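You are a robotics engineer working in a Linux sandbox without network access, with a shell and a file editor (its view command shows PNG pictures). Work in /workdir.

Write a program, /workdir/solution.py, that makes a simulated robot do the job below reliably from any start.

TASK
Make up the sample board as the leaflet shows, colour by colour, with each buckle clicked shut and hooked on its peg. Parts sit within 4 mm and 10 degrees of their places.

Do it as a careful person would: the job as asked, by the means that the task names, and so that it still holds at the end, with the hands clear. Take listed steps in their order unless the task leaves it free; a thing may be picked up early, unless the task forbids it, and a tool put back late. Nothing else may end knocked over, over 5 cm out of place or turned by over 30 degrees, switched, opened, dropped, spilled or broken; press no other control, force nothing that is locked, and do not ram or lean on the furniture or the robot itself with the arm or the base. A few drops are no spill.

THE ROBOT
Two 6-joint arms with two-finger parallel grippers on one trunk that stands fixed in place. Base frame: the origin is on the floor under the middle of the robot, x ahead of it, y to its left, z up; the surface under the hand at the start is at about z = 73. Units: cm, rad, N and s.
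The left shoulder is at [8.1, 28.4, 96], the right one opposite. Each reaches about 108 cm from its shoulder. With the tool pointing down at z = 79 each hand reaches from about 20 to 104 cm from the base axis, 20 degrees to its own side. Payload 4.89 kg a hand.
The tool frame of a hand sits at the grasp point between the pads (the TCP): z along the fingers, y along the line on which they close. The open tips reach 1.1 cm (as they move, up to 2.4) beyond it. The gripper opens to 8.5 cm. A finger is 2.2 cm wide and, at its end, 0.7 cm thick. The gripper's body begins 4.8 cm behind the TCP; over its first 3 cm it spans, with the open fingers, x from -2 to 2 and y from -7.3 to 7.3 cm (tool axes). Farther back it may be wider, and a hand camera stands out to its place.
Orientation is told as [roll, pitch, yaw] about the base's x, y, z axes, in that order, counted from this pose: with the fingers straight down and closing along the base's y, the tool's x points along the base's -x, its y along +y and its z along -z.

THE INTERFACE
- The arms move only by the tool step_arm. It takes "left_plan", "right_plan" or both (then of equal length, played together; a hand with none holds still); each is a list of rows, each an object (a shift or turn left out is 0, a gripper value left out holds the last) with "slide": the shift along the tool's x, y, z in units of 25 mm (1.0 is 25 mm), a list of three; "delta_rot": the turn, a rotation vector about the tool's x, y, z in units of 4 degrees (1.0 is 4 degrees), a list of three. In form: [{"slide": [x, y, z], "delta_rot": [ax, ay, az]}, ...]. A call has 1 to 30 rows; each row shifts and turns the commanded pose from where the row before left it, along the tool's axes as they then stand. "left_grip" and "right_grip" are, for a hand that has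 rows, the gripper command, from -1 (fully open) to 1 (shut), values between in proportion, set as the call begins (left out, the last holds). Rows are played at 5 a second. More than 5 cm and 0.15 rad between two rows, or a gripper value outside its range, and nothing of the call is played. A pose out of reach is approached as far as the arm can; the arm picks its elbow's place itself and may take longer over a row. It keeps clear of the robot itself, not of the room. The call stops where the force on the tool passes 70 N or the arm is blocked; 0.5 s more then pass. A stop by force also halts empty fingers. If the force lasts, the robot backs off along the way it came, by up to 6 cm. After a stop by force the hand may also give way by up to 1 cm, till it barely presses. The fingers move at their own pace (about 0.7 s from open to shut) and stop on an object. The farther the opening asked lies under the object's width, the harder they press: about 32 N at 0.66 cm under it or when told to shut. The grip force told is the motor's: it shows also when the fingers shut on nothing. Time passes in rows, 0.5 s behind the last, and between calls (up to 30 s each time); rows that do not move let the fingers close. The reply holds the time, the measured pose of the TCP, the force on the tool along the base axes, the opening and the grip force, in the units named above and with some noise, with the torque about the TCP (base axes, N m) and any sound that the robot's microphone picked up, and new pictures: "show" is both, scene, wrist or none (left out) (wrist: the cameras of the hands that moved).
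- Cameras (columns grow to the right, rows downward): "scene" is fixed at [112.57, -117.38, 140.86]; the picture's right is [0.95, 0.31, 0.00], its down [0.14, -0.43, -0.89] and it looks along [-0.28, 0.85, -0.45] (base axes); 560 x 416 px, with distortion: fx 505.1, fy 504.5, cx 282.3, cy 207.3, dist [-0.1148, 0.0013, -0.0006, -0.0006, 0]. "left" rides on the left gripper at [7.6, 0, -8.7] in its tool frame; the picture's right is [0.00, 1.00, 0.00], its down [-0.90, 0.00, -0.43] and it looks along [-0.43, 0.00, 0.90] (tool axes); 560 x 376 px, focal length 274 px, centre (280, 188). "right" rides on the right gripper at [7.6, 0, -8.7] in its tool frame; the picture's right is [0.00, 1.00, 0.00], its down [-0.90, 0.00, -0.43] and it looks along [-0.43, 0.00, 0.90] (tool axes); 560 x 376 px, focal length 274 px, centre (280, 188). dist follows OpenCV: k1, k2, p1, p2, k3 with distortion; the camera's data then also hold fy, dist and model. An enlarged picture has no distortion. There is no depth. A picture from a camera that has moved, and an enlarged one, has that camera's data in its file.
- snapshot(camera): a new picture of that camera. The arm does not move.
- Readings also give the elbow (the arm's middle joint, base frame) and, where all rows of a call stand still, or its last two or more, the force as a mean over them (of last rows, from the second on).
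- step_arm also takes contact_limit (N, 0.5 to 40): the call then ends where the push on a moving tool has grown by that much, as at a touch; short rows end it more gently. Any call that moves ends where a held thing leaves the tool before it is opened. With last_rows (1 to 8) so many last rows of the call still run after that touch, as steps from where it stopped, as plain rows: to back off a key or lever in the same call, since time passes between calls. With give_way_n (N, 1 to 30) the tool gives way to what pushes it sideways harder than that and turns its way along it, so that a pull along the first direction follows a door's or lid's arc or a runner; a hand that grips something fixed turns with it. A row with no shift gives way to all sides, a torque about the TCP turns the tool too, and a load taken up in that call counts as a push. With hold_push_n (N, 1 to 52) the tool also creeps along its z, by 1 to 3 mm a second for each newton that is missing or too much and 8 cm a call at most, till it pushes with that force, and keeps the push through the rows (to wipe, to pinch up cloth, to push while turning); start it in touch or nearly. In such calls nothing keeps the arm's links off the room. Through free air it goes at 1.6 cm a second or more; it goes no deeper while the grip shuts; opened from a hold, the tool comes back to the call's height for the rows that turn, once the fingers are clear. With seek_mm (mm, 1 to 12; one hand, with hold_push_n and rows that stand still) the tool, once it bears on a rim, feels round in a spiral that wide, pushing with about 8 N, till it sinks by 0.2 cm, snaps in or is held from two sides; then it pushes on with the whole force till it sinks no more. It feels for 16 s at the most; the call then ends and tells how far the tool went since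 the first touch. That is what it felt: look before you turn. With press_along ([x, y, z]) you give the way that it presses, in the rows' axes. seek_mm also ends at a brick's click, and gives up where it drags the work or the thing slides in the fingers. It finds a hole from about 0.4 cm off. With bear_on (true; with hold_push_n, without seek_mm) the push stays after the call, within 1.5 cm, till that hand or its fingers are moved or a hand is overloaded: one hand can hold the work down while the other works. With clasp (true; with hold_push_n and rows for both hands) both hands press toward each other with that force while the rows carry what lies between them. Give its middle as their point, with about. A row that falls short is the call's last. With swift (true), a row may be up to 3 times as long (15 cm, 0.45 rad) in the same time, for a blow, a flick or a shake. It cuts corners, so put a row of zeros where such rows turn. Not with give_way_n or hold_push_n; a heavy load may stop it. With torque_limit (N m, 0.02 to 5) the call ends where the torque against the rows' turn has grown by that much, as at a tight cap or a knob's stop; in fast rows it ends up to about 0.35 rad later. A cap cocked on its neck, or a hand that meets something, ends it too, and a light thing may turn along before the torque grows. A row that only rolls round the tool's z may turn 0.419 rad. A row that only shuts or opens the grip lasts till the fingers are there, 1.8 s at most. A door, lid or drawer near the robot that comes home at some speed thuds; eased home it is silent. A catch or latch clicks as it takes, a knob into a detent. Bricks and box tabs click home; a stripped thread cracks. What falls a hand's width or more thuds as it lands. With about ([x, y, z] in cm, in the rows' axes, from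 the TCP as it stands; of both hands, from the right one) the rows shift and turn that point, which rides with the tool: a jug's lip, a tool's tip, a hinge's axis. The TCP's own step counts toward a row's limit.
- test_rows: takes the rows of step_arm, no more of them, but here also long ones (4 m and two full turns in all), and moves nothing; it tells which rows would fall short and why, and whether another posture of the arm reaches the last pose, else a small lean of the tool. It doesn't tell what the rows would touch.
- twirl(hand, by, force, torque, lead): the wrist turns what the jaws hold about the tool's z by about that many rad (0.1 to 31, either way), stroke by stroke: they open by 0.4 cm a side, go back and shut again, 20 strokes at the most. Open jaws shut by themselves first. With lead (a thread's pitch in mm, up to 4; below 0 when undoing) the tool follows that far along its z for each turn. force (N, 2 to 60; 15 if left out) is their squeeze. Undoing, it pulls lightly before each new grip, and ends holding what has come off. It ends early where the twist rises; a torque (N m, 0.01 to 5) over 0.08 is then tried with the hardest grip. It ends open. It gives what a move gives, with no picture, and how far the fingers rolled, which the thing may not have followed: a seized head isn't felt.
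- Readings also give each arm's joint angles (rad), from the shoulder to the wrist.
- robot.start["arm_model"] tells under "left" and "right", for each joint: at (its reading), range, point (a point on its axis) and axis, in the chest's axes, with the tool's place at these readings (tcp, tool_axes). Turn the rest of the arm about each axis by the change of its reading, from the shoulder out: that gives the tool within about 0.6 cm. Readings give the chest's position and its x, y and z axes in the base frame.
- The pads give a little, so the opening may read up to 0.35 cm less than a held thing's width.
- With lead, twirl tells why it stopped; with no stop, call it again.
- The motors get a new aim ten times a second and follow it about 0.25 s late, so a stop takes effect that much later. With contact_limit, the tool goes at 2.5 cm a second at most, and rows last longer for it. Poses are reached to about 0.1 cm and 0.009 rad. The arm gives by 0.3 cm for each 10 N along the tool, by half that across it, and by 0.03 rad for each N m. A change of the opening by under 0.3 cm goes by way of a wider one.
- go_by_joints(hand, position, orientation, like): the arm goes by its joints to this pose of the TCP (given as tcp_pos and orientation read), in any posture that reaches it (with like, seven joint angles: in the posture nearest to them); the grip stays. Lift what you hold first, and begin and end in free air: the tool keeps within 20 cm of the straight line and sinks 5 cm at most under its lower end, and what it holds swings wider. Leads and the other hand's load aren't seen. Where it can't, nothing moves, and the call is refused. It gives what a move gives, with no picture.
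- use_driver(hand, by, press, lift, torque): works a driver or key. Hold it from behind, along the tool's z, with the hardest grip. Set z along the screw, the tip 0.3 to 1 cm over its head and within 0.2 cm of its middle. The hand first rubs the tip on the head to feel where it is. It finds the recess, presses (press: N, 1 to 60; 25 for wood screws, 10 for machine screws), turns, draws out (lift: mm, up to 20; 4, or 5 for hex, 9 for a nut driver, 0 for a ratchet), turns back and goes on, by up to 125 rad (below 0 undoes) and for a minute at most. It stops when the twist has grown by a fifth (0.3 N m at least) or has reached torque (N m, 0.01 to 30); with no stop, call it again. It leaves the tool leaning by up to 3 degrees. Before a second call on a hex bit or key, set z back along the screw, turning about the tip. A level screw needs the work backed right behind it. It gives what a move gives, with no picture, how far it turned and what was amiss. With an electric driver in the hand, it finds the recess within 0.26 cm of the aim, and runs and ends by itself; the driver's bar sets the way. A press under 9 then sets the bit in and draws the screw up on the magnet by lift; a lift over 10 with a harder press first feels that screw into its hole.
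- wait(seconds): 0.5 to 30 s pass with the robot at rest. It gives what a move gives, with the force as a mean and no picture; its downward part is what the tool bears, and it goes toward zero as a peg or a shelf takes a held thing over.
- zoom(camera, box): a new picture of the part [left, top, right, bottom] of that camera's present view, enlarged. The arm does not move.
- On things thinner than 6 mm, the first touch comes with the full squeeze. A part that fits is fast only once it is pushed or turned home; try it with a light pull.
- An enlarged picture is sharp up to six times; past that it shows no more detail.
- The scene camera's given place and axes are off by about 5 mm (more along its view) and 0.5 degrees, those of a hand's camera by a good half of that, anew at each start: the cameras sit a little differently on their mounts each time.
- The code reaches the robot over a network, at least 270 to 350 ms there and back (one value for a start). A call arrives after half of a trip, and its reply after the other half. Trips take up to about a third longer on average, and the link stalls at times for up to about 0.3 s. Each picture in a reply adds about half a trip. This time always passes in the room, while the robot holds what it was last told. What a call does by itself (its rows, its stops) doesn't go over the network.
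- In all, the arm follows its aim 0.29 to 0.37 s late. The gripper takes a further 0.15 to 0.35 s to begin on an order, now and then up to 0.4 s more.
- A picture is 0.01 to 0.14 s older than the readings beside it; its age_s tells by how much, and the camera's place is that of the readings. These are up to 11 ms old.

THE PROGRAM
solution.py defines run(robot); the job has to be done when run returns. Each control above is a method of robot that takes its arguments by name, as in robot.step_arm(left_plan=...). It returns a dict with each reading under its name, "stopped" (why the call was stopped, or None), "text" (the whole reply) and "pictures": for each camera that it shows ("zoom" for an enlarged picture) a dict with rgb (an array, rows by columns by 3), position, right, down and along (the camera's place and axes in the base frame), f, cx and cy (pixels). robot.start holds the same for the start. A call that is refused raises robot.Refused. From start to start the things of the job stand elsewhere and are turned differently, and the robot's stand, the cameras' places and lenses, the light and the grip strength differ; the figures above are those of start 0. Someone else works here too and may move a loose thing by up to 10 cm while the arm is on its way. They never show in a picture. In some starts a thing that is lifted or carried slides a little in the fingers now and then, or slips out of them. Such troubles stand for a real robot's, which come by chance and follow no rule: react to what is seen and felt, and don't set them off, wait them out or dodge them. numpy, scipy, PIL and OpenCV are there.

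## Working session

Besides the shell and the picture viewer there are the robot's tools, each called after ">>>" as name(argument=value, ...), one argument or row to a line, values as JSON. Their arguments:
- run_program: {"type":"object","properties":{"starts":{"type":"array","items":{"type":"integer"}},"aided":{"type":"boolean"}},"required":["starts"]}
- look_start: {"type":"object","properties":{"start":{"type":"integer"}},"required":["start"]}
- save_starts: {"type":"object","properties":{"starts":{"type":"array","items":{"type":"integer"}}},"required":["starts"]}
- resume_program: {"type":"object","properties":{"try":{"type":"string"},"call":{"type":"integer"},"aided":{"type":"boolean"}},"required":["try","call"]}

Start 0 reads:
clock: 0.0
left_tcp_pos: [70.55, 38.39, 98.42]
left_orientation: [0.0, 0.0, 0.0]
left_contact_force: [-0.5, 0.0, -0.5]
left_torque: [-0.01, 0.02, 0.04]
left_gripper_width: 8.51
left_finger_force: 0.0
left_joint angles: [-0.154, 0.389, 0.0, 1.511, 1.901, 1.571, -0.154]
left_elbow: [22.06, 43.81, 135.19]
right_tcp_pos: [66.71, -22.88, 98.41]
right_orientation: [0.0, 0.0, 0.0]
right_contact_force: [-0.8, -0.7, 0.3]
right_torque: [-0.05, -0.01, 0.02]
right_gripper_width: 8.55
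right_finger_force: 0.1
right_joint angles: [0.093, 0.368, 0.0, 1.543, 1.909, 1.571, 0.094]
right_elbow: [21.03, -40.02, 135.75]
chest position: [-0.01, 0.0, 96.0]
chest axes: [[1.0, -0.0002, 0.0], [0.0002, 1.0, 0.0], [0.0, 0.0, 1.0]]
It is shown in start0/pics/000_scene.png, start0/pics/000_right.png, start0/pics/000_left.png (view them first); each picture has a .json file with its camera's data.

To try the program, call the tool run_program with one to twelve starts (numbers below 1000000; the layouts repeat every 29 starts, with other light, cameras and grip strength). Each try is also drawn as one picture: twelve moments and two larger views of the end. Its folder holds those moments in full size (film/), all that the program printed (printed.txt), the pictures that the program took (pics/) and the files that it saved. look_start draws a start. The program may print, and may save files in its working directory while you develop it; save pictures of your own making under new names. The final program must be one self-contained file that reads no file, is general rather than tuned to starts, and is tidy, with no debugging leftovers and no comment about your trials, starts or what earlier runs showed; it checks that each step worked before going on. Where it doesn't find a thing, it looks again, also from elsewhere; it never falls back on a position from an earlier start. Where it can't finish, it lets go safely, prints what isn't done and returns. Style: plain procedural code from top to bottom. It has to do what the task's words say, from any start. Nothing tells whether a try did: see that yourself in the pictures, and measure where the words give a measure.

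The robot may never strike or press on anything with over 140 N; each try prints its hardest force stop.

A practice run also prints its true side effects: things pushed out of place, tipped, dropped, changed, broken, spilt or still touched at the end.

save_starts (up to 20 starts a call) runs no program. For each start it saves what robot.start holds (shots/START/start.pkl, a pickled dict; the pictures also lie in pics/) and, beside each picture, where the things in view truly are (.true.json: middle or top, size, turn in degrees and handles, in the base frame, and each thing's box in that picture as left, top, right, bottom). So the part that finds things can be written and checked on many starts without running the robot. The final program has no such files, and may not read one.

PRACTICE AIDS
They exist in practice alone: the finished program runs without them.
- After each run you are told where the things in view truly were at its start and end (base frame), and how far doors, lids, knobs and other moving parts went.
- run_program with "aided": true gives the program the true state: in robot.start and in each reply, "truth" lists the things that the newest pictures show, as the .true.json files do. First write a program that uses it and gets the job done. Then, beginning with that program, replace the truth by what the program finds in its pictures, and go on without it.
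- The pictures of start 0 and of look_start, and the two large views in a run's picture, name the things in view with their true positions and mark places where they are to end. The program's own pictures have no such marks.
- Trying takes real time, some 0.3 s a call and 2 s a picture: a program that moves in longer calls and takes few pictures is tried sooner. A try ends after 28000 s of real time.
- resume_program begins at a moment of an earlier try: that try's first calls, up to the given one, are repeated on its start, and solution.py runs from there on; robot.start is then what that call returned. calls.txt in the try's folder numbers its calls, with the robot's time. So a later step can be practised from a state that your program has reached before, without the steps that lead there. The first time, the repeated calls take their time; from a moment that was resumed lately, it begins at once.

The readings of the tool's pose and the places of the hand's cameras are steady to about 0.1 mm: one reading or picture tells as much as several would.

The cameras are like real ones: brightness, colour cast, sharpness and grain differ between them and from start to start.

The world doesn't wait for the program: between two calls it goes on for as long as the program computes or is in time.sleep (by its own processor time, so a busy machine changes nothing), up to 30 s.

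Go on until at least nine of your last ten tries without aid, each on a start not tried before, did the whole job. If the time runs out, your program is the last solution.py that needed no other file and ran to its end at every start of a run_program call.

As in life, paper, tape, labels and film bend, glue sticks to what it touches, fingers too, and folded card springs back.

```bash
cd /workdir; ls -laR . | head -50; cat start0/pics/*.json; nproc; free -g; python3 -V; pip list 2>/dev/null
```

```text
.:
total 16
drwxr-xr-x  4 agent agent 4096 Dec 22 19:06 .
drwxr-xr-x 22 root  root  4096 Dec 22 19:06 ..
drwxr-xr-x  2 agent agent 4096 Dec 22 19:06 pics
drwxr-xr-x  3 agent agent 4096 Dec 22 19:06 start0

./pics:
total 8
drwxr-xr-x 2 agent agent 4096 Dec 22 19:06 .
drwxr-xr-x 4 agent agent 4096 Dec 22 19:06 ..

./start0:
total 12
drwxr-xr-x 3 agent agent 4096 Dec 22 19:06 .
drwxr-xr-x 4 agent agent 4096 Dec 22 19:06 ..
drwxr-xr-x 2 agent agent 4096 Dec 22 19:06 pics

./start0/pics:
total 868
drwxr-xr-x 2 agent agent   4096 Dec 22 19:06 .
drwxr-xr-x 3 agent agent   4096 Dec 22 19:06 ..
-rw-r--r-- 1 agent agent    194 Jan  1  1970 000_left.json
-rw-r--r-- 1 agent agent 264701 Jan  1  1970 000_left.png
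-rw-r--r-- 1 agent agent    195 Jan  1  1970 000_right.json
-rw-r--r-- 1 agent agent 285236 Jan  1  1970 000_right.png
-rw-r--r-- 1 agent agent    278 Jan  1  1970 000_scene.json
-rw-r--r-- 1 agent agent 314998 Jan  1  1970 000_scene.png
{"position": [62.96, 38.52, 107.2], "right": [0.0004, 1.0, -0.0007], "down": [0.9023, -0.0001, 0.4312], "along": [0.4312, -0.0009, -0.9023], "f": 273.5, "cx": 280.0, "cy": 188.0, "age_s": 0.042}{"position": [59.11, -22.89, 107.1], "right": [0.0006, 1.0, -0.0007], "down": [0.9024, -0.0002, 0.4311], "along": [0.4311, -0.0009, -0.9024], "f": 273.5, "cx": 280.0, "cy": 188.0, "age_s": 0.052}{"position": [112.57, -117.38, 140.86], "right": [0.9497, 0.3132, 0.0], "down": [0.1411, -0.4277, -0.8929], "along": [-0.2797, 0.8479, -0.4503], "f": 505.1, "cx": 282.3, "cy": 207.3, "fy": 504.5, "dist": [-0.1148, 0.0013, -0.0006, -0.0006, 0], "model": "radial", "age_s": 0.023}2
               total        used        free      shared  buff/cache   available
Mem:               3           0           3           0           0           3
Swap:              0           0           0
Python 3.13.15
```

View /workdir/start0/pics/000_scene.png

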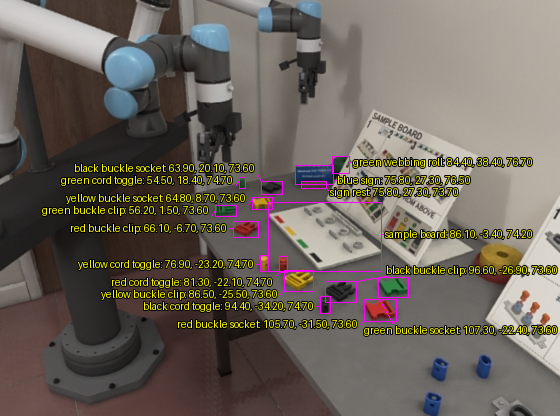

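View /workdir/start0/pics/000_right.png

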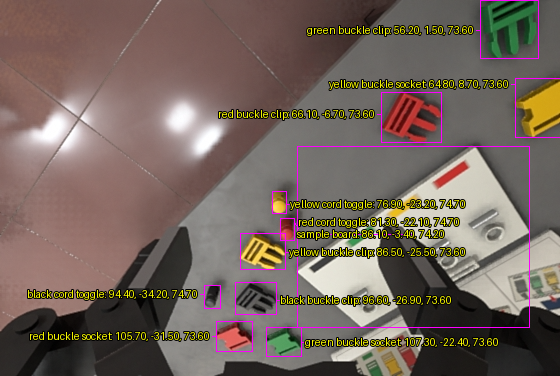

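View /workdir/start0/pics/000_left.png

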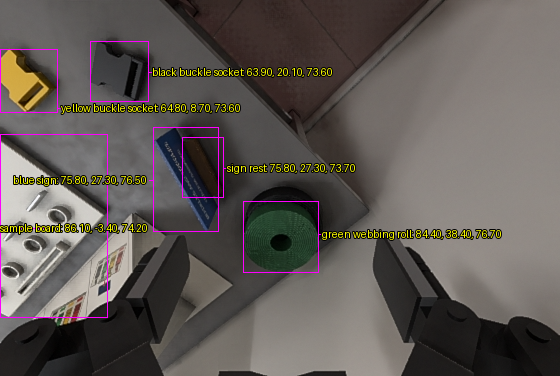

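>>> save_starts(
  starts=[0,1,2,3,4,5,6,7,8,9,10,11,12,13,14],
)

```text
shots/0: start.pkl, pics/000_scene.true.json, pics/000_right.true.json, pics/000_left.true.json
shots/1: start.pkl, pics/000_scene.true.json, pics/000_right.true.json, pics/000_left.true.json
shots/2: start.pkl, pics/000_scene.true.json, pics/000_right.true.json, pics/000_left.true.json
shots/3: start.pkl, pics/000_scene.true.json, pics/000_right.true.json, pics/000_left.true.json
shots/4: start.pkl, pics/000_scene.true.json, pics/000_right.true.json, pics/000_left.true.json
shots/5: start.pkl, pics/000_scene.true.json, pics/000_right.true.json, pics/000_left.true.json
shots/6: start.pkl, pics/000_scene.true.json, pics/000_right.true.json, pics/000_left.true.json
shots/7: start.pkl, pics/000_scene.true.json, pics/000_right.true.json, pics/000_left.true.json
shots/8: start.pkl, pics/000_scene.true.json, pics/000_right.true.json, pics/000_left.true.json
shots/9: start.pkl, pics/000_scene.true.json, pics/000_right.true.json, pics/000_left.true.json
shots/10: start.pkl, pics/000_scene.true.json, pics/000_right.true.json, pics/000_left.true.json
shots/11: start.pkl, pics/000_scene.true.json, pics/000_right.true.json, pics/000_left.true.json
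shots/12: start.pkl, pics/000_scene.true.json, pics/000_right.true.json, pics/000_left.true.json
shots/13: start.pkl, pics/000_scene.true.json, pics/000_right.true.json, pics/000_left.true.json
shots/14: start.pkl, pics/000_scene.true.json, pics/000_right.true.json, pics/000_left.true.json
```

>>> look_start(
  start=1,
)

```text
clock: 0.0
left_tcp_pos: [57.93, 25.6, 107.25]
left_orientation: [0.0, 0.0, 0.0]
left_contact_force: [0.3, 1.0, -0.1]
left_torque: [0.03, 0.01, 0.04]
left_gripper_width: 8.52
left_finger_force: 0.0
left_joint angles: [0.058, 0.098, 0.0, 1.648, 1.745, 1.571, 0.058]
left_elbow: [9.79, 41.04, 138.2]
right_tcp_pos: [63.78, -37.67, 96.92]
right_orientation: [0.0, 0.0, 0.0]
right_contact_force: [-0.2, -0.2, 0.5]
right_torque: [0.01, -0.01, -0.03]
right_gripper_width: 8.54
right_finger_force: 0.1
right_joint angles: [-0.159, 0.251, 0.0, 1.74, 1.991, 1.571, -0.159]
right_elbow: [16.74, -43.01, 137.44]
chest position: [0.0, 0.01, 96.01]
chest axes: [[1.0, 0.0, 0.0], [0.0, 1.0, 0.0], [0.0, 0.0, 1.0]]
pictures: runs/002_start1/pics/000_scene.png, runs/002_start1/pics/000_right.png, runs/002_start1/pics/000_left.png
```

>>> save_starts(
  starts=[15,16,17,18,19,20,21,22,23,24,25,26,27,28],
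)

```text
shots/15: start.pkl, pics/000_scene.true.json, pics/000_right.true.json, pics/000_left.true.json
shots/16: start.pkl, pics/000_scene.true.json, pics/000_right.true.json, pics/000_left.true.json
shots/17: start.pkl, pics/000_scene.true.json, pics/000_right.true.json, pics/000_left.true.json
shots/18: start.pkl, pics/000_scene.true.json, pics/000_right.true.json, pics/000_left.true.json
shots/19: start.pkl, pics/000_scene.true.json, pics/000_right.true.json, pics/000_left.true.json
shots/20: start.pkl, pics/000_scene.true.json, pics/000_right.true.json, pics/000_left.true.json
shots/21: start.pkl, pics/000_scene.true.json, pics/000_right.true.json, pics/000_left.true.json
shots/22: start.pkl, pics/000_scene.true.json, pics/000_right.true.json, pics/000_left.true.json
shots/23: start.pkl, pics/000_scene.true.json, pics/000_right.true.json, pics/000_left.true.json
shots/24: start.pkl, pics/000_scene.true.json, pics/000_right.true.json, pics/000_left.true.json
shots/25: start.pkl, pics/000_scene.true.json, pics/000_right.true.json, pics/000_left.true.json
shots/26: start.pkl, pics/000_scene.true.json, pics/000_right.true.json, pics/000_left.true.json
shots/27: start.pkl, pics/000_scene.true.json, pics/000_right.true.json, pics/000_left.true.json
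shots/28: start.pkl, pics/000_scene.true.json, pics/000_right.true.json, pics/000_left.true.json
```

```bash
cd /workdir; ls shots/0 shots/0/pics; cat shots/0/pics/000_scene.true.json; python3 -c "
import pickle
d=pickle.load(open('shots/0/start.pkl','rb'))
for k,v in d.items():
    if k=='pictures':
        for c,p in v.items(): print(c,{a:(b if a!='rgb' else b.shape) for a,b in p.items()})
    else: print(k,v)
"
```

```text
shots/0:
pics
start.pkl

shots/0/pics:
000_left.json
000_left.png
000_left.true.json
000_right.json
000_right.png
000_right.true.json
000_scene.json
000_scene.png
000_scene.true.json
{"time_s": 0.0, "things": [{"name": "sample board", "centre": [86.1, -3.4, 74.2], "size": [30.0, 17.6, 2.4], "yaw": -47.0, "tilt": 0, "foot_top_z": [73.0, 75.4], "box": [268, 202, 381, 271]}, {"name": "red buckle socket", "centre": [105.7, -31.5, 73.6], "size": [4.6, 1.3, 5.0], "yaw": -60.0, "tilt": 90, "foot_top_z": [73.0, 74.3], "box": [364, 299, 396, 321]}, {"name": "red cord toggle", "centre": [81.3, -22.1, 74.7], "size": [1.9, 1.9, 3.4], "yaw": -133.0, "tilt": 0, "foot_top_z": [73.0, 76.3], "box": [279, 256, 287, 272]}, {"name": "yellow buckle socket", "centre": [64.8, 8.7, 73.6], "size": [4.6, 1.3, 5.0], "yaw": -55.0, "tilt": 90, "foot_top_z": [73.0, 74.3], "box": [252, 197, 272, 209]}, {"name": "yellow cord toggle", "centre": [76.9, -23.2, 74.7], "size": [1.9, 1.9, 3.4], "yaw": -127.0, "tilt": 0, "foot_top_z": [73.0, 76.3], "box": [260, 255, 268, 271]}, {"name": "green buckle socket", "centre": [107.3, -22.4, 73.6], "size": [4.6, 1.3, 5.0], "yaw": -58.0, "tilt": 90, "foot_top_z": [73.0, 74.3], "box": [378, 277, 408, 297]}, {"name": "green cord toggle", "centre": [54.5, 18.4, 74.7], "size": [1.9, 1.9, 3.4], "yaw": -88.0, "tilt": 0, "foot_top_z": [73.0, 76.3], "box":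 [239, 177, 245, 188]}, {"name": "black buckle socket", "centre": [63.9, 20.1, 73.6], "size": [4.6, 1.3, 5.0], "yaw": -25.0, "tilt": 90, "foot_top_z": [73.0, 74.3], "box": [261, 181, 282, 194]}, {"name": "black cord toggle", "centre": [94.4, -34.2, 74.7], "size": [1.9, 1.9, 3.4], "yaw": 27.0, "tilt": 0, "foot_top_z": [73.0, 76.3], "box": [320, 296, 330, 313]}, {"name": "blue sign", "centre": [75.8, 27.3, 76.5], "size": [12.0, 0.4, 6.0], "yaw": 20.0, "tilt": 0, "foot_top_z": [73.5, 79.5], "box": [295, 165, 333, 184]}, {"name": "red buckle clip", "centre": [66.1, -6.7, 73.6], "size": [4.6, 1.3, 6.0], "yaw": -21.0, "tilt": 90, "foot_top_z": [73.0, 74.3], "box": [233, 221, 258, 237]}, {"name": "yellow buckle clip", "centre": [86.5, -25.5, 73.6], "size": [4.6, 1.3, 6.0], "yaw": -30.0, "tilt": 90, "foot_top_z": [73.0, 74.3], "box": [284, 270, 313, 291]}, {"name": "green buckle clip", "centre": [56.2, 1.5, 73.6], "size": [4.6, 1.3, 6.0], "yaw": -65.0, "tilt": 90, "foot_top_z": [73.0, 74.3], "box": [215, 205, 236, 216]}, {"name": "black buckle clip", "centre": [96.6, -26.9, 73.6], "size": [4.6, 1.3, 6.0], "yaw": -35.0, "tilt": 90, "foot_top_z": [73.0, 74.3], "box": [325, 281, 356, 302]}, {"name": "green webbing roll", "centre": [84.4, 38.4, 76.7], "size": [9.8, 9.8, 2.5], "yaw": 45.0, "tilt": 0, "foot_top_z": [75.5, 78.0], "box": [332, 156, 349, 173]}, {"name": "sign rest", "centre": [75.8, 27.3, 73.7], "size": [8.0, 3.6, 1.4], "yaw": 20.0, "tilt": 0, "foot_top_z": [73.0, 74.4], "box": [301, 181, 326, 188]}]}stopped None
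text clock: 0.0
left_tcp_pos: [70.55, 38.39, 98.42]
left_orientation: [0.0, 0.0, 0.0]
left_contact_force: [-0.5, 0.0, -0.5]
left_torque: [-0.01, 0.02, 0.04]
left_gripper_width: 8.51
left_finger_force: 0.0
left_joint angles: [-0.154, 0.389, 0.0, 1.511, 1.901, 1.571, -0.154]
left_elbow: [22.06, 43.81, 135.19]
right_tcp_pos: [66.71, -22.88, 98.41]
right_orientation: [0.0, 0.0, 0.0]
right_contact_force: [-0.8, -0.7, 0.3]
right_torque: [-0.05, -0.01, 0.02]
right_gripper_width: 8.55
right_finger_force: 0.1
right_joint angles: [0.093, 0.368, 0.0, 1.543, 1.909, 1.571, 0.094]
right_elbow: [21.03, -40.02, 135.75]
chest position: [-0.01, 0.0, 96.0]
chest axes: [[1.0, -0.0002, 0.0], [0.0002, 1.0, 0.0], [0.0, 0.0, 1.0]]
clock 0.0
left_tcp_pos [70.55, 38.39, 98.42]
left_orientation [0.0, 0.0, 0.0]
left_contact_force [-0.5, 0.0, -0.5]
left_torque [-0.01, 0.02, 0.04]
left_gripper_width 8.51
left_finger_force 0.0
left_joint angles [-0.154, 0.389, 0.0, 1.511, 1.901, 1.571, -0.154]
left_elbow [22.06, 43.81, 135.19]
right_tcp_pos [66.71, -22.88, 98.41]
right_orientation [0.0, 0.0, 0.0]
right_contact_force [-0.8, -0.7, 0.3]
right_torque [-0.05, -0.01, 0.02]
right_gripper_width 8.55
right_finger_force 0.1
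right_joint angles [0.093, 0.368, 0.0, 1.543, 1.909, 1.571, 0.094]
right_elbow [21.03, -40.02, 135.75]
chest position [-0.01, 0.0, 96.0]
chest axes [[1.0, -0.0002, 0.0], [0.0002, 1.0, 0.0], [0.0, 0.0, 1.0]]
scene {'position': array([ 112.57, -117.38,  140.86]), 'right': array([0.9497, 0.3132, 0.    ]), 'down': array([ 0.1411, -0.4277, -0.8929]), 'along': array([-0.2797,  0.8479, -0.4503]), 'f': 505.1, 'cx': 282.3, 'cy': 207.3, 'fy': 504.5, 'dist': array([-0.1148,  0.0013, -0.0006, -0.0006,  0.    ]), 'model': 'radial', 'age_s': 0.023, 'rgb': (416, 560, 3)}
right {'position': array([ 59.11, -22.89, 107.1 ]), 'right': array([ 6.e-04,  1.e+00, -7.e-04]), 'down': array([ 9.024e-01, -2.000e-04,  4.311e-01]), 'along': array([ 4.311e-01, -9.000e-04, -9.024e-01]), 'f': 273.5, 'cx': 280.0, 'cy': 188.0, 'age_s': 0.052, 'rgb': (376, 560, 3)}
left {'position': array([ 62.96,  38.52, 107.2 ]), 'right': array([ 4.e-04,  1.e+00, -7.e-04]), 'down': array([ 9.023e-01, -1.000e-04,  4.312e-01]), 'along': array([ 4.312e-01, -9.000e-04, -9.023e-01]), 'f': 273.5, 'cx': 280.0, 'cy': 188.0, 'age_s': 0.042, 'rgb': (376, 560, 3)}
arm_model {'left': {'at': [-0.15324, 0.38956, 0.0, 1.51093, 1.90049, 1.5708, -0.15324], 'range': [[-2.96706, 2.96706], [-1.65806, 1.95477], [0.0, 0.0], [0.03491, 2.86234], [-1.15192, 4.76475], [-2.96706, 2.96706], [-3.05433, 3.05433]], 'point': [[6.0, 42.0, 0.0], [8.11, 28.36, 0.0], [8.11, 28.36, 0.0], [22.06, 43.77, 39.32], [58.71, 49.43, 26.63], [60.65, 36.88, 26.63], [70.53, 38.41, 16.63]], 'axis': [[0.0, 0.0, -1.0], [-0.1526, 0.9883, 0.0], [0.0, 0.0, 0.0], [-0.1526, 0.9883, 0.0], [0.1526, -0.9883, 0.0], [0.9883, 0.1526, 0.0001], [-0.0001, 0.0, 1.0]], 'slides': [False, False, False, False, False, False, False], 'tcp': [70.54, 38.4, 2.42], 'tool_axes': [[-1.0, 0.0001,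 -0.0001], [0.0001, 1.0, 0.0], [0.0001, 0.0, -1.0]]}, 'right': {'at': [0.0932, 0.36757, 0.0, 1.54235, 1.90991, 1.57062, 0.09338], 'range': [[-2.96706, 2.96706], [-1.65806, 1.95477], [0.0, 0.0], [0.03491, 2.86234], [-1.15192, 4.76475], [-2.96706, 2.96706], [-3.05433, 3.05433]], 'point': [[6.0, -42.0, 0.0], [4.72, -28.26, 0.0], [4.72, -28.26, 0.0], [21.14, -39.88, 39.66], [57.95, -36.44, 26.62], [56.77, -23.79, 26.62], [66.72, -22.86, 16.63]], 'axis': [[0.0, 0.0, 1.0], [-0.0931, 0.9957, 0.0], [0.0, 0.0, 0.0], [-0.0931, 0.9957, 0.0], [0.0931, -0.9957, 0.0], [-0.9957, -0.0931, -0.0001], [0.0001, 0.0001, -1.0]], 'slides': [False, False, False, False, False, False, False], 'tcp': [66.72, -22.86, 2.42], 'tool_axes': [[-1.0, 0.0002, -0.0001], [0.0002, 1.0, 0.0001], [0.0001, 0.0001, -1.0]]}}
```

View /workdir/runs/002_start1/pics/000_scene.png

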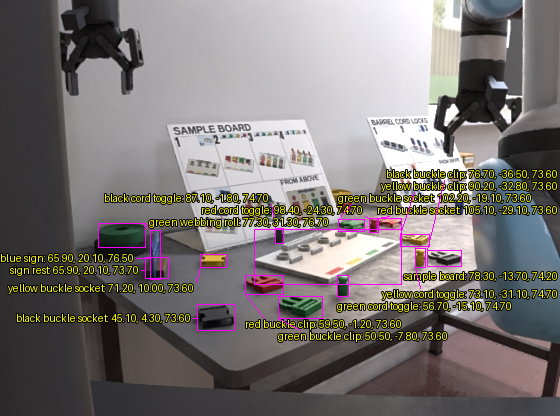

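```bash
cd /workdir; cat > /tmp/mont.py <<'E'
import sys
from PIL import Image, ImageDraw
out=sys.argv[1]; cols=int(sys.argv[2]); sc=float(sys.argv[3]); fs=sys.argv[4:]
ims=[Image.open(f).convert('RGB') for f in fs]
ims=[i.resize((int(i.width*sc),int(i.height*sc)),Image.LANCZOS) for i in ims]
w=max(i.width for i in ims);h=max(i.height for i in ims)
M=Image.new('RGB',(w*cols,h*((len(ims)+cols-1)//cols)))
for k,i in enumerate(ims):
    ImageDraw.Draw(i).text((3,3),fs[k][-34:],fill=(255,0,255))
    M.paste(i,(k%cols*w,k//cols*h))
M.save(out)
E
mkdir -p dev; cp /tmp/mont.py dev/; python3 dev/mont.py /tmp/a.png 4 0.85 $(for i in $(seq 0 15); do echo shots/$i/pics/000_scene.png; done)
python3 - <<'E'
import json,glob
for s in range(29):
    T={}
    for f in glob.glob(f'shots/{s}/pics/*.true.json'):
        for t in json.load(open(f))['things']: T[t['name']]=t
    b=T.get('sample board')
    import pickle
    d=pickle.load(open(f'shots/{s}/start.pkl','rb'))
    print(s,b['centre'],b['size'],b['yaw'],len(T),d['scene']['position'] if 'scene' in d else d['pictures']['scene']['position'],d['left_tcp_pos'],d['right_tcp_pos'], sorted(set(n.split()[0] for n in T if 'buckle' in n)), [n for n in T if 'buckle' not in n and 'toggle' not in n][1:])
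E
```

```text
0 [86.1, -3.4, 74.2] [30.0, 17.6, 2.4] -47.0 16 [ 112.57 -117.38  140.86] [70.55, 38.39, 98.42] [66.71, -22.88, 98.41] ['black', 'green', 'red', 'yellow'] ['blue sign', 'green webbing roll', 'sign rest']
1 [78.3, -13.7, 74.2] [30.0, 17.6, 2.4] -34.0 16 [-22.88 -10.81 105.87] [57.93, 25.6, 107.25] [63.78, -37.67, 96.92] ['black', 'green', 'red', 'yellow'] ['blue sign', 'sign rest', 'green webbing roll']
2 [76.7, -13.2, 74.2] [30.0, 17.6, 2.4] -36.0 16 [ 112.69 -135.08  119.92] [58.51, 20.59, 100.57] [58.47, -27.02, 104.94] ['black', 'green', 'red', 'yellow'] ['blue sign', 'sign rest', 'green webbing roll']
3 [74.5, 48.5, 74.2] [30.0, 17.6, 2.4] 7.0 16 [168.36 -40.93 122.68] [51.28, 60.83, 99.74] [55.97, 2.82, 98.57] ['black', 'green', 'red', 'yellow'] ['blue sign', 'sign rest', 'green webbing roll']
4 [83.3, -15.5, 74.2] [30.0, 17.6, 2.4] -37.0 16 [ -7.06 -15.84 119.99] [52.34, 20.05, 98.52] [59.08, -23.55, 103.47] ['black', 'green', 'red', 'yellow'] ['blue sign', 'sign rest', 'green webbing roll']
5 [82.2, -19.1, 74.2] [30.0, 17.6, 2.4] -44.0 16 [ 117.36 -104.68  105.81] [55.41, 8.44, 104.91] [61.08, -31.22, 103.55] ['black', 'green', 'red', 'yellow'] ['blue sign', 'sign rest', 'green webbing roll']
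6 [74.7, 45.5, 74.2] [30.0, 17.6, 2.4] -3.0 16 [152.57  -7.98 109.69] [35.85, 52.27, 102.3] [55.46, 8.05, 97.97] ['black', 'green', 'red', 'yellow'] ['blue sign', 'sign rest', 'green webbing roll']
7 [79.4, -15.5, 74.2] [30.0, 17.6, 2.4] -46.0 16 [ 122.45 -128.48  123.99] [58.78, 20.78, 104.91] [55.96, -24.31, 101.41] ['black', 'green', 'red', 'yellow'] ['blue sign', 'sign rest', 'green webbing roll']
8 [84.6, -9.9, 74.2] [30.0, 17.6, 2.4] -50.0 16 [124.73 -89.31 114.14] [63.25, 28.76, 99.2] [67.15, -31.56, 106.36] ['black', 'green', 'red', 'yellow'] ['blue sign', 'sign rest', 'green webbing roll']
9 [87.3, -11.7, 74.2] [30.0, 17.6, 2.4] -38.0 16 [  76.72 -119.73  127.48] [58.73, 25.64, 98.51] [37.86, -62.88, 97.38] ['black', 'green', 'red', 'yellow'] ['blue sign', 'sign rest', 'green webbing roll']
10 [87.9, -7.5, 74.2] [30.0, 17.6, 2.4] 141.0 16 [122.9  -86.9  115.12] [59.82, 23.1, 105.57] [65.16, -35.71, 106.81] ['black', 'green', 'red', 'yellow'] ['blue sign', 'sign rest', 'green webbing roll']
11 [85.0, -5.0, 74.2] [30.0, 17.6, 2.4] -46.0 16 [ -6.2   -8.95 122.13] [58.74, 20.33, 101.04] [69.59, -23.6, 98.05] ['black', 'green', 'red', 'yellow'] ['blue sign', 'sign rest', 'green webbing roll']
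12 [83.8, -14.9, 74.2] [30.0, 17.6, 2.4] -41.0 16 [ -8.49  22.39 113.68] [55.07, 24.92, 105.1] [62.97, -37.01, 104.56] ['black', 'green', 'red', 'yellow'] ['blue sign', 'sign rest', 'green webbing roll']
13 [71.4, 52.4, 74.2] [30.0, 17.6, 2.4] 1.0 16 [155.6    5.11 106.35] [47.71, 59.78, 97.73] [55.9, 4.54, 102.88] ['black', 'green', 'red', 'yellow'] ['blue sign', 'sign rest', 'green webbing roll']
14 [88.9, -11.5, 74.2] [30.0, 17.6, 2.4] -47.0 16 [  68.62 -121.91  121.51] [53.58, 16.49, 98.18] [37.44, -62.84, 100.06] ['black', 'green', 'red', 'yellow'] ['blue sign', 'sign rest', 'green webbing roll']
15 [80.3, -10.6, 74.2] [30.0, 17.6, 2.4] -60.0 16 [117.58 -91.96 123.66] [65.12, 37.95, 106.94] [52.98, -18.39, 105.27] ['black', 'green', 'red', 'yellow'] ['blue sign', 'green webbing roll', 'black webbing roll']
16 [80.0, -9.9, 74.2] [30.0, 17.6, 2.4] 140.0 16 [ -6.78  13.33 124.69] [60.29, 21.86, 99.26] [60.2, -35.47, 106.59] ['black', 'green', 'red', 'yellow'] ['blue sign', 'sign rest', 'green webbing roll']
17 [87.0, -13.2, 74.2] [30.0, 17.6, 2.4] -129.0 16 [ 83.7  -91.53 126.22] [65.84, 40.78, 106.4] [53.63, -16.36, 100.17] ['black', 'green', 'red', 'yellow'] ['blue sign', 'green webbing roll', 'sign rest']
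18 [84.5, -4.4, 74.2] [30.0, 17.6, 2.4] -43.0 16 [114.33 -95.09 117.  ] [53.02, 18.17, 100.88] [64.42, -24.89, 101.74] ['black', 'green', 'red', 'yellow'] ['blue sign', 'sign rest', 'green webbing roll']
19 [87.7, -12.4, 74.2] [30.0, 17.6, 2.4] -86.0 15 [ 15.53  83.5  135.25] [68.99, 24.08, 103.96] [64.42, -20.04, 105.3] ['black', 'green', 'red', 'yellow'] ['blue sign', 'sign rest']
20 [87.2, -6.4, 74.2] [30.0, 17.6, 2.4] -54.0 16 [ 118.24 -115.59  130.48] [57.92, 28.43, 104.29] [52.87, -18.58, 100.02] ['black', 'green', 'red', 'yellow'] ['blue sign', 'sign rest', 'green webbing roll']
21 [75.1, 53.4, 74.2] [30.0, 17.6, 2.4] 11.0 16 [143.76 -21.25 105.13] [45.9, 60.68, 106.24] [46.95, 6.71, 107.76] ['black', 'green', 'red', 'yellow'] ['blue sign', 'sign rest', 'green webbing roll']
22 [83.9, -8.7, 74.2] [30.0, 17.6, 2.4] -44.0 15 [ 83.11 -97.25 127.72] [51.67, 21.71, 107.82] [66.54, -30.07, 100.25] ['black', 'green', 'red', 'yellow'] ['blue sign', 'sign rest']
23 [88.7, -12.4, 74.2] [30.0, 17.6, 2.4] -47.0 16 [119.37 -91.2  123.77] [64.74, 21.79, 106.93] [54.77, -29.13, 105.28] ['black', 'green', 'red', 'yellow'] ['blue sign', 'sign rest', 'green webbing roll']
24 [80.7, -7.8, 74.2] [30.0, 17.6, 2.4] -42.0 16 [ 98.39 -97.31 126.87] [67.08, 34.0, 98.81] [54.89, -27.53, 103.17] ['black', 'green', 'red', 'yellow'] ['blue sign', 'green webbing roll', 'sign rest']
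25 [76.4, -12.9, 74.2] [30.0, 17.6, 2.4] -49.0 16 [-12.92  10.32 120.35] [64.08, 16.73, 106.5] [61.48, -25.38, 104.31] ['black', 'green', 'red', 'yellow'] ['blue sign', 'sign rest', 'green webbing roll']
26 [82.5, -8.7, 74.2] [30.0, 17.6, 2.4] -37.0 16 [-19.03 -11.08 113.34] [67.56, 28.0, 107.3] [56.23, -24.86, 97.93] ['black', 'green', 'red', 'yellow'] ['blue sign', 'sign rest', 'green webbing roll']
27 [84.0, -10.3, 74.2] [30.0, 17.6, 2.4] -43.0 16 [101.36 -95.6  123.09] [55.65, 21.63, 103.98] [70.2, -37.59, 97.0] ['black', 'green', 'red', 'yellow'] ['blue sign', 'sign rest', 'green webbing roll']
28 [79.3, -13.2, 74.2] [30.0, 17.6, 2.4] 143.0 16 [  68.46 -102.39  108.47] [56.24, 24.64, 107.07] [63.26, -38.14, 101.3] ['black', 'green', 'red', 'yellow'] ['blue sign', 'sign rest', 'green webbing roll']
```

View /tmp/a.png

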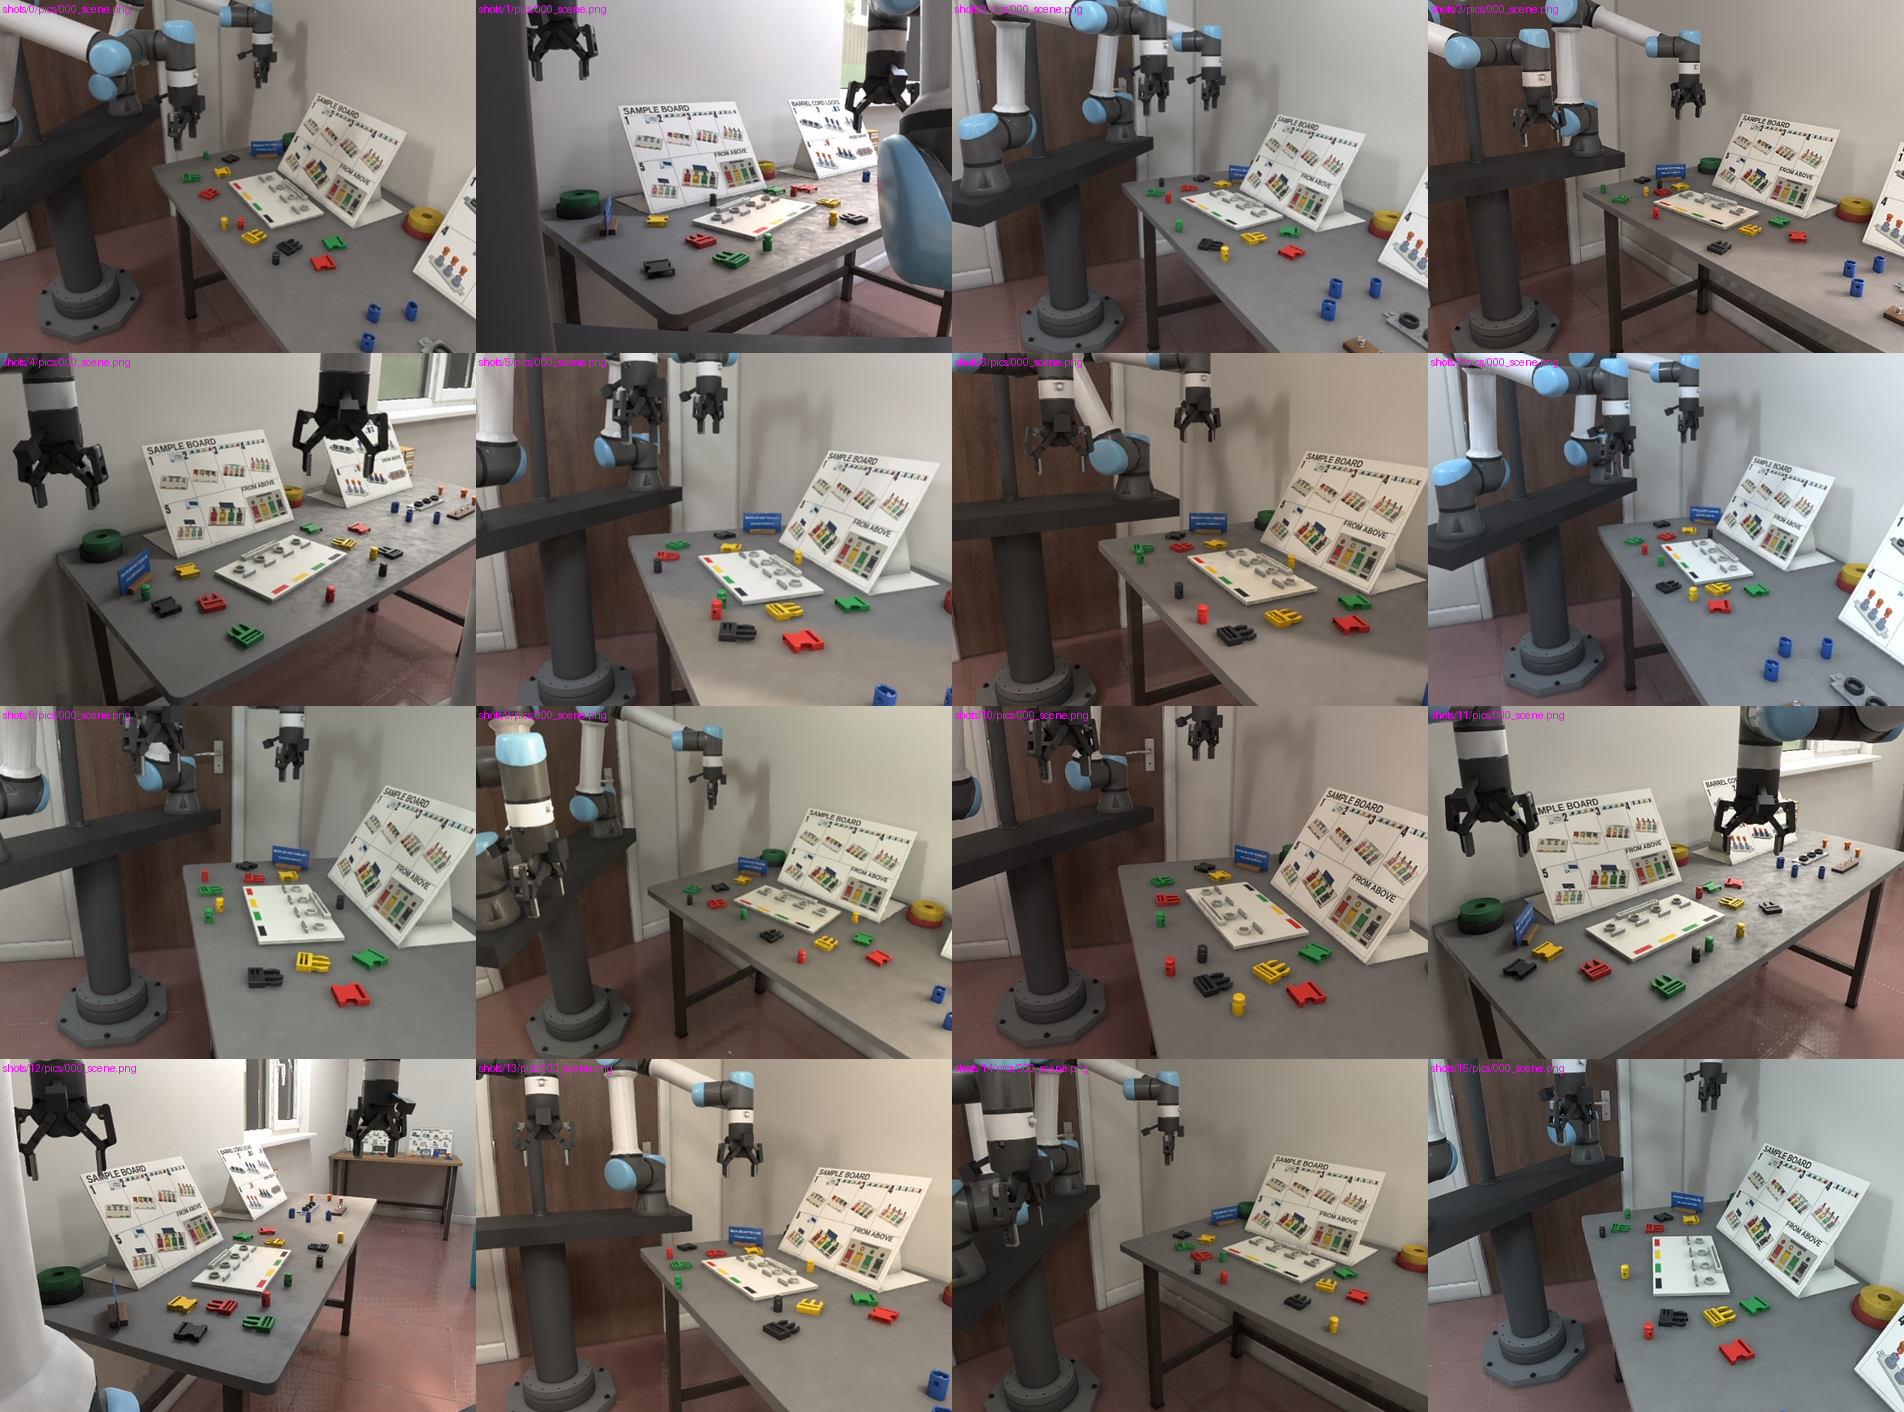

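```bash
cd /workdir; cat > solution.py <<'E'
import numpy as np
def run(robot):
    print(robot.start.keys())
    for box in ([160,85,350,245],[165,100,260,175],[240,95,335,170],[180,160,275,235],[260,150,345,220],[245,205,420,300],[120,225,200,300]):
        r=robot.zoom(camera='scene',box=box)
        print(r['text'][:300], r['pictures']['zoom']['rgb'].shape)
E
```

```text
(no output)
```

>>> run_program(
  starts=[4],
  aided=true,
)

```text
start 4: the program ran to its end; ended at 4 s after 7 calls; force stops 0; side effects: none; picture: runs/004_start4/film.png
truly, at the start (base frame, cm): sample board middle [83.3, -15.5, 74.2], turned -37.0 degrees; red buckle socket middle [108.4, -36.9, 73.6], turned -45.0 degrees; red cord toggle middle [68.5, -25.4, 74.7], turned 58.0 degrees; yellow buckle socket middle [76.7, 7.0, 73.6], turned -56.0 degrees; yellow cord toggle middle [89.6, -37.8, 74.7], turned -142.0 degrees; green buckle socket middle [106.9, -22.6, 73.6], turned -51.0 degrees; green cord toggle middle [64.5, 12.8, 74.7], turned -118.0 degrees; black buckle socket middle [61.3, 7.5, 73.6], turned -48.0 degrees; black cord toggle middle [81.2, -38.7, 74.7], turned 98.0 degrees; blue sign middle [69.9, 17.0, 76.5], turned -12.0 degrees; red buckle clip middle [64.4, -1.0, 73.6], turned -59.0 degrees; yellow buckle clip middle [97.5, -31.0, 73.6], turned -28.0 degrees; green buckle clip middle [54.4, -9.1, 73.6], turned -39.0 degrees; black buckle clip middle [93.2, -42.4, 73.6], turned -46.0 degrees; sign rest middle [69.9, 17.0, 73.7], turned -12.0 degrees; green webbing roll middle [84.4, 31.3, 76.7], turned 45.0 degrees
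truly, at the end (base frame, cm): sample board middle [83.3, -15.5, 74.2], turned -37.0 degrees; red buckle socket middle [108.4, -36.9, 73.6], turned -45.0 degrees; red cord toggle middle [68.5, -25.4, 74.7], turned 58.0 degrees; yellow buckle socket middle [76.7, 7.0, 73.6], turned -56.0 degrees; yellow cord toggle middle [89.6, -37.8, 74.7], turned -142.0 degrees; green buckle socket middle [106.9, -22.6, 73.6], turned -51.0 degrees; green cord toggle middle [64.5, 12.8, 74.7], turned -118.0 degrees; black buckle socket middle [61.3, 7.5, 73.6], turned -48.0 degrees; black cord toggle middle [81.2, -38.7, 74.7], turned 98.0 degrees; blue sign middle [69.9, 17.0, 76.5], turned -12.0 degrees; red buckle clip middle [64.4, -1.0, 73.6], turned -59.0 degrees; yellow buckle clip middle [97.5, -31.0, 73.6], turned -28.0 degrees; green buckle clip middle [54.4, -9.1, 73.6], turned -39.0 degrees; black buckle clip middle [93.2, -42.4, 73.6], turned -46.0 degrees; sign rest middle [69.9, 17.0, 73.7], turned -12.0 degrees; green webbing roll middle [84.4, 31.3, 76.7], turned 45.0 degrees
dict_keys(['stopped', 'text', 'clock', 'left_tcp_pos', 'left_orientation', 'left_contact_force', 'left_torque', 'left_gripper_width', 'left_finger_force', 'left_joint angles', 'left_elbow', 'right_tcp_pos', 'right_orientation', 'right_contact_force', 'right_torque', 'right_gripper_width', 'right_finger_force', 'right_joint angles', 'right_elbow', 'chest position', 'chest axes', 'truth', 'pictures', 'arm_model'])
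2.55 times; it has an f, cx and cy of its own (414, 560, 3)
5.41 times; it has an f, cx and cy of its own (414, 560, 3)
5.45 times; it has an f, cx and cy of its own (414, 560, 3)
5.48 times; it has an f, cx and cy of its own (414, 560, 3)
5.88 times; it has an f, cx and cy of its own (414, 560, 3)
3.16 times; it has an f, cx and cy of its own (414, 560, 3)
5.40 times; it has an f, cx and cy of its own (414, 560, 3)
```

```bash
cd /workdir; ls runs/004_start4 runs/004_start4/pics; cat runs/004_start4/calls.txt; python3 dev/mont.py /tmp/a.png 3 1 $(ls runs/004_start4/pics/*zoom*.png | head -6)
```

```text
runs/004_start4:
calls.txt
film
film.png
pics
printed.txt
solution.py

runs/004_start4/pics:
000_left.json
000_left.png
000_right.json
000_right.png
000_scene.json
000_scene.png
001_zoom.json
001_zoom.png
002_zoom.json
002_zoom.png
003_zoom.json
003_zoom.png
004_zoom.json
004_zoom.png
005_zoom.json
005_zoom.png
006_zoom.json
006_zoom.png
007_zoom.json
007_zoom.png
1 0.2 s zoom
2 0.8 s zoom
3 1.3 s zoom
4 2.0 s zoom
5 2.5 s zoom
6 3.0 s zoom
7 3.5 s zoom
```

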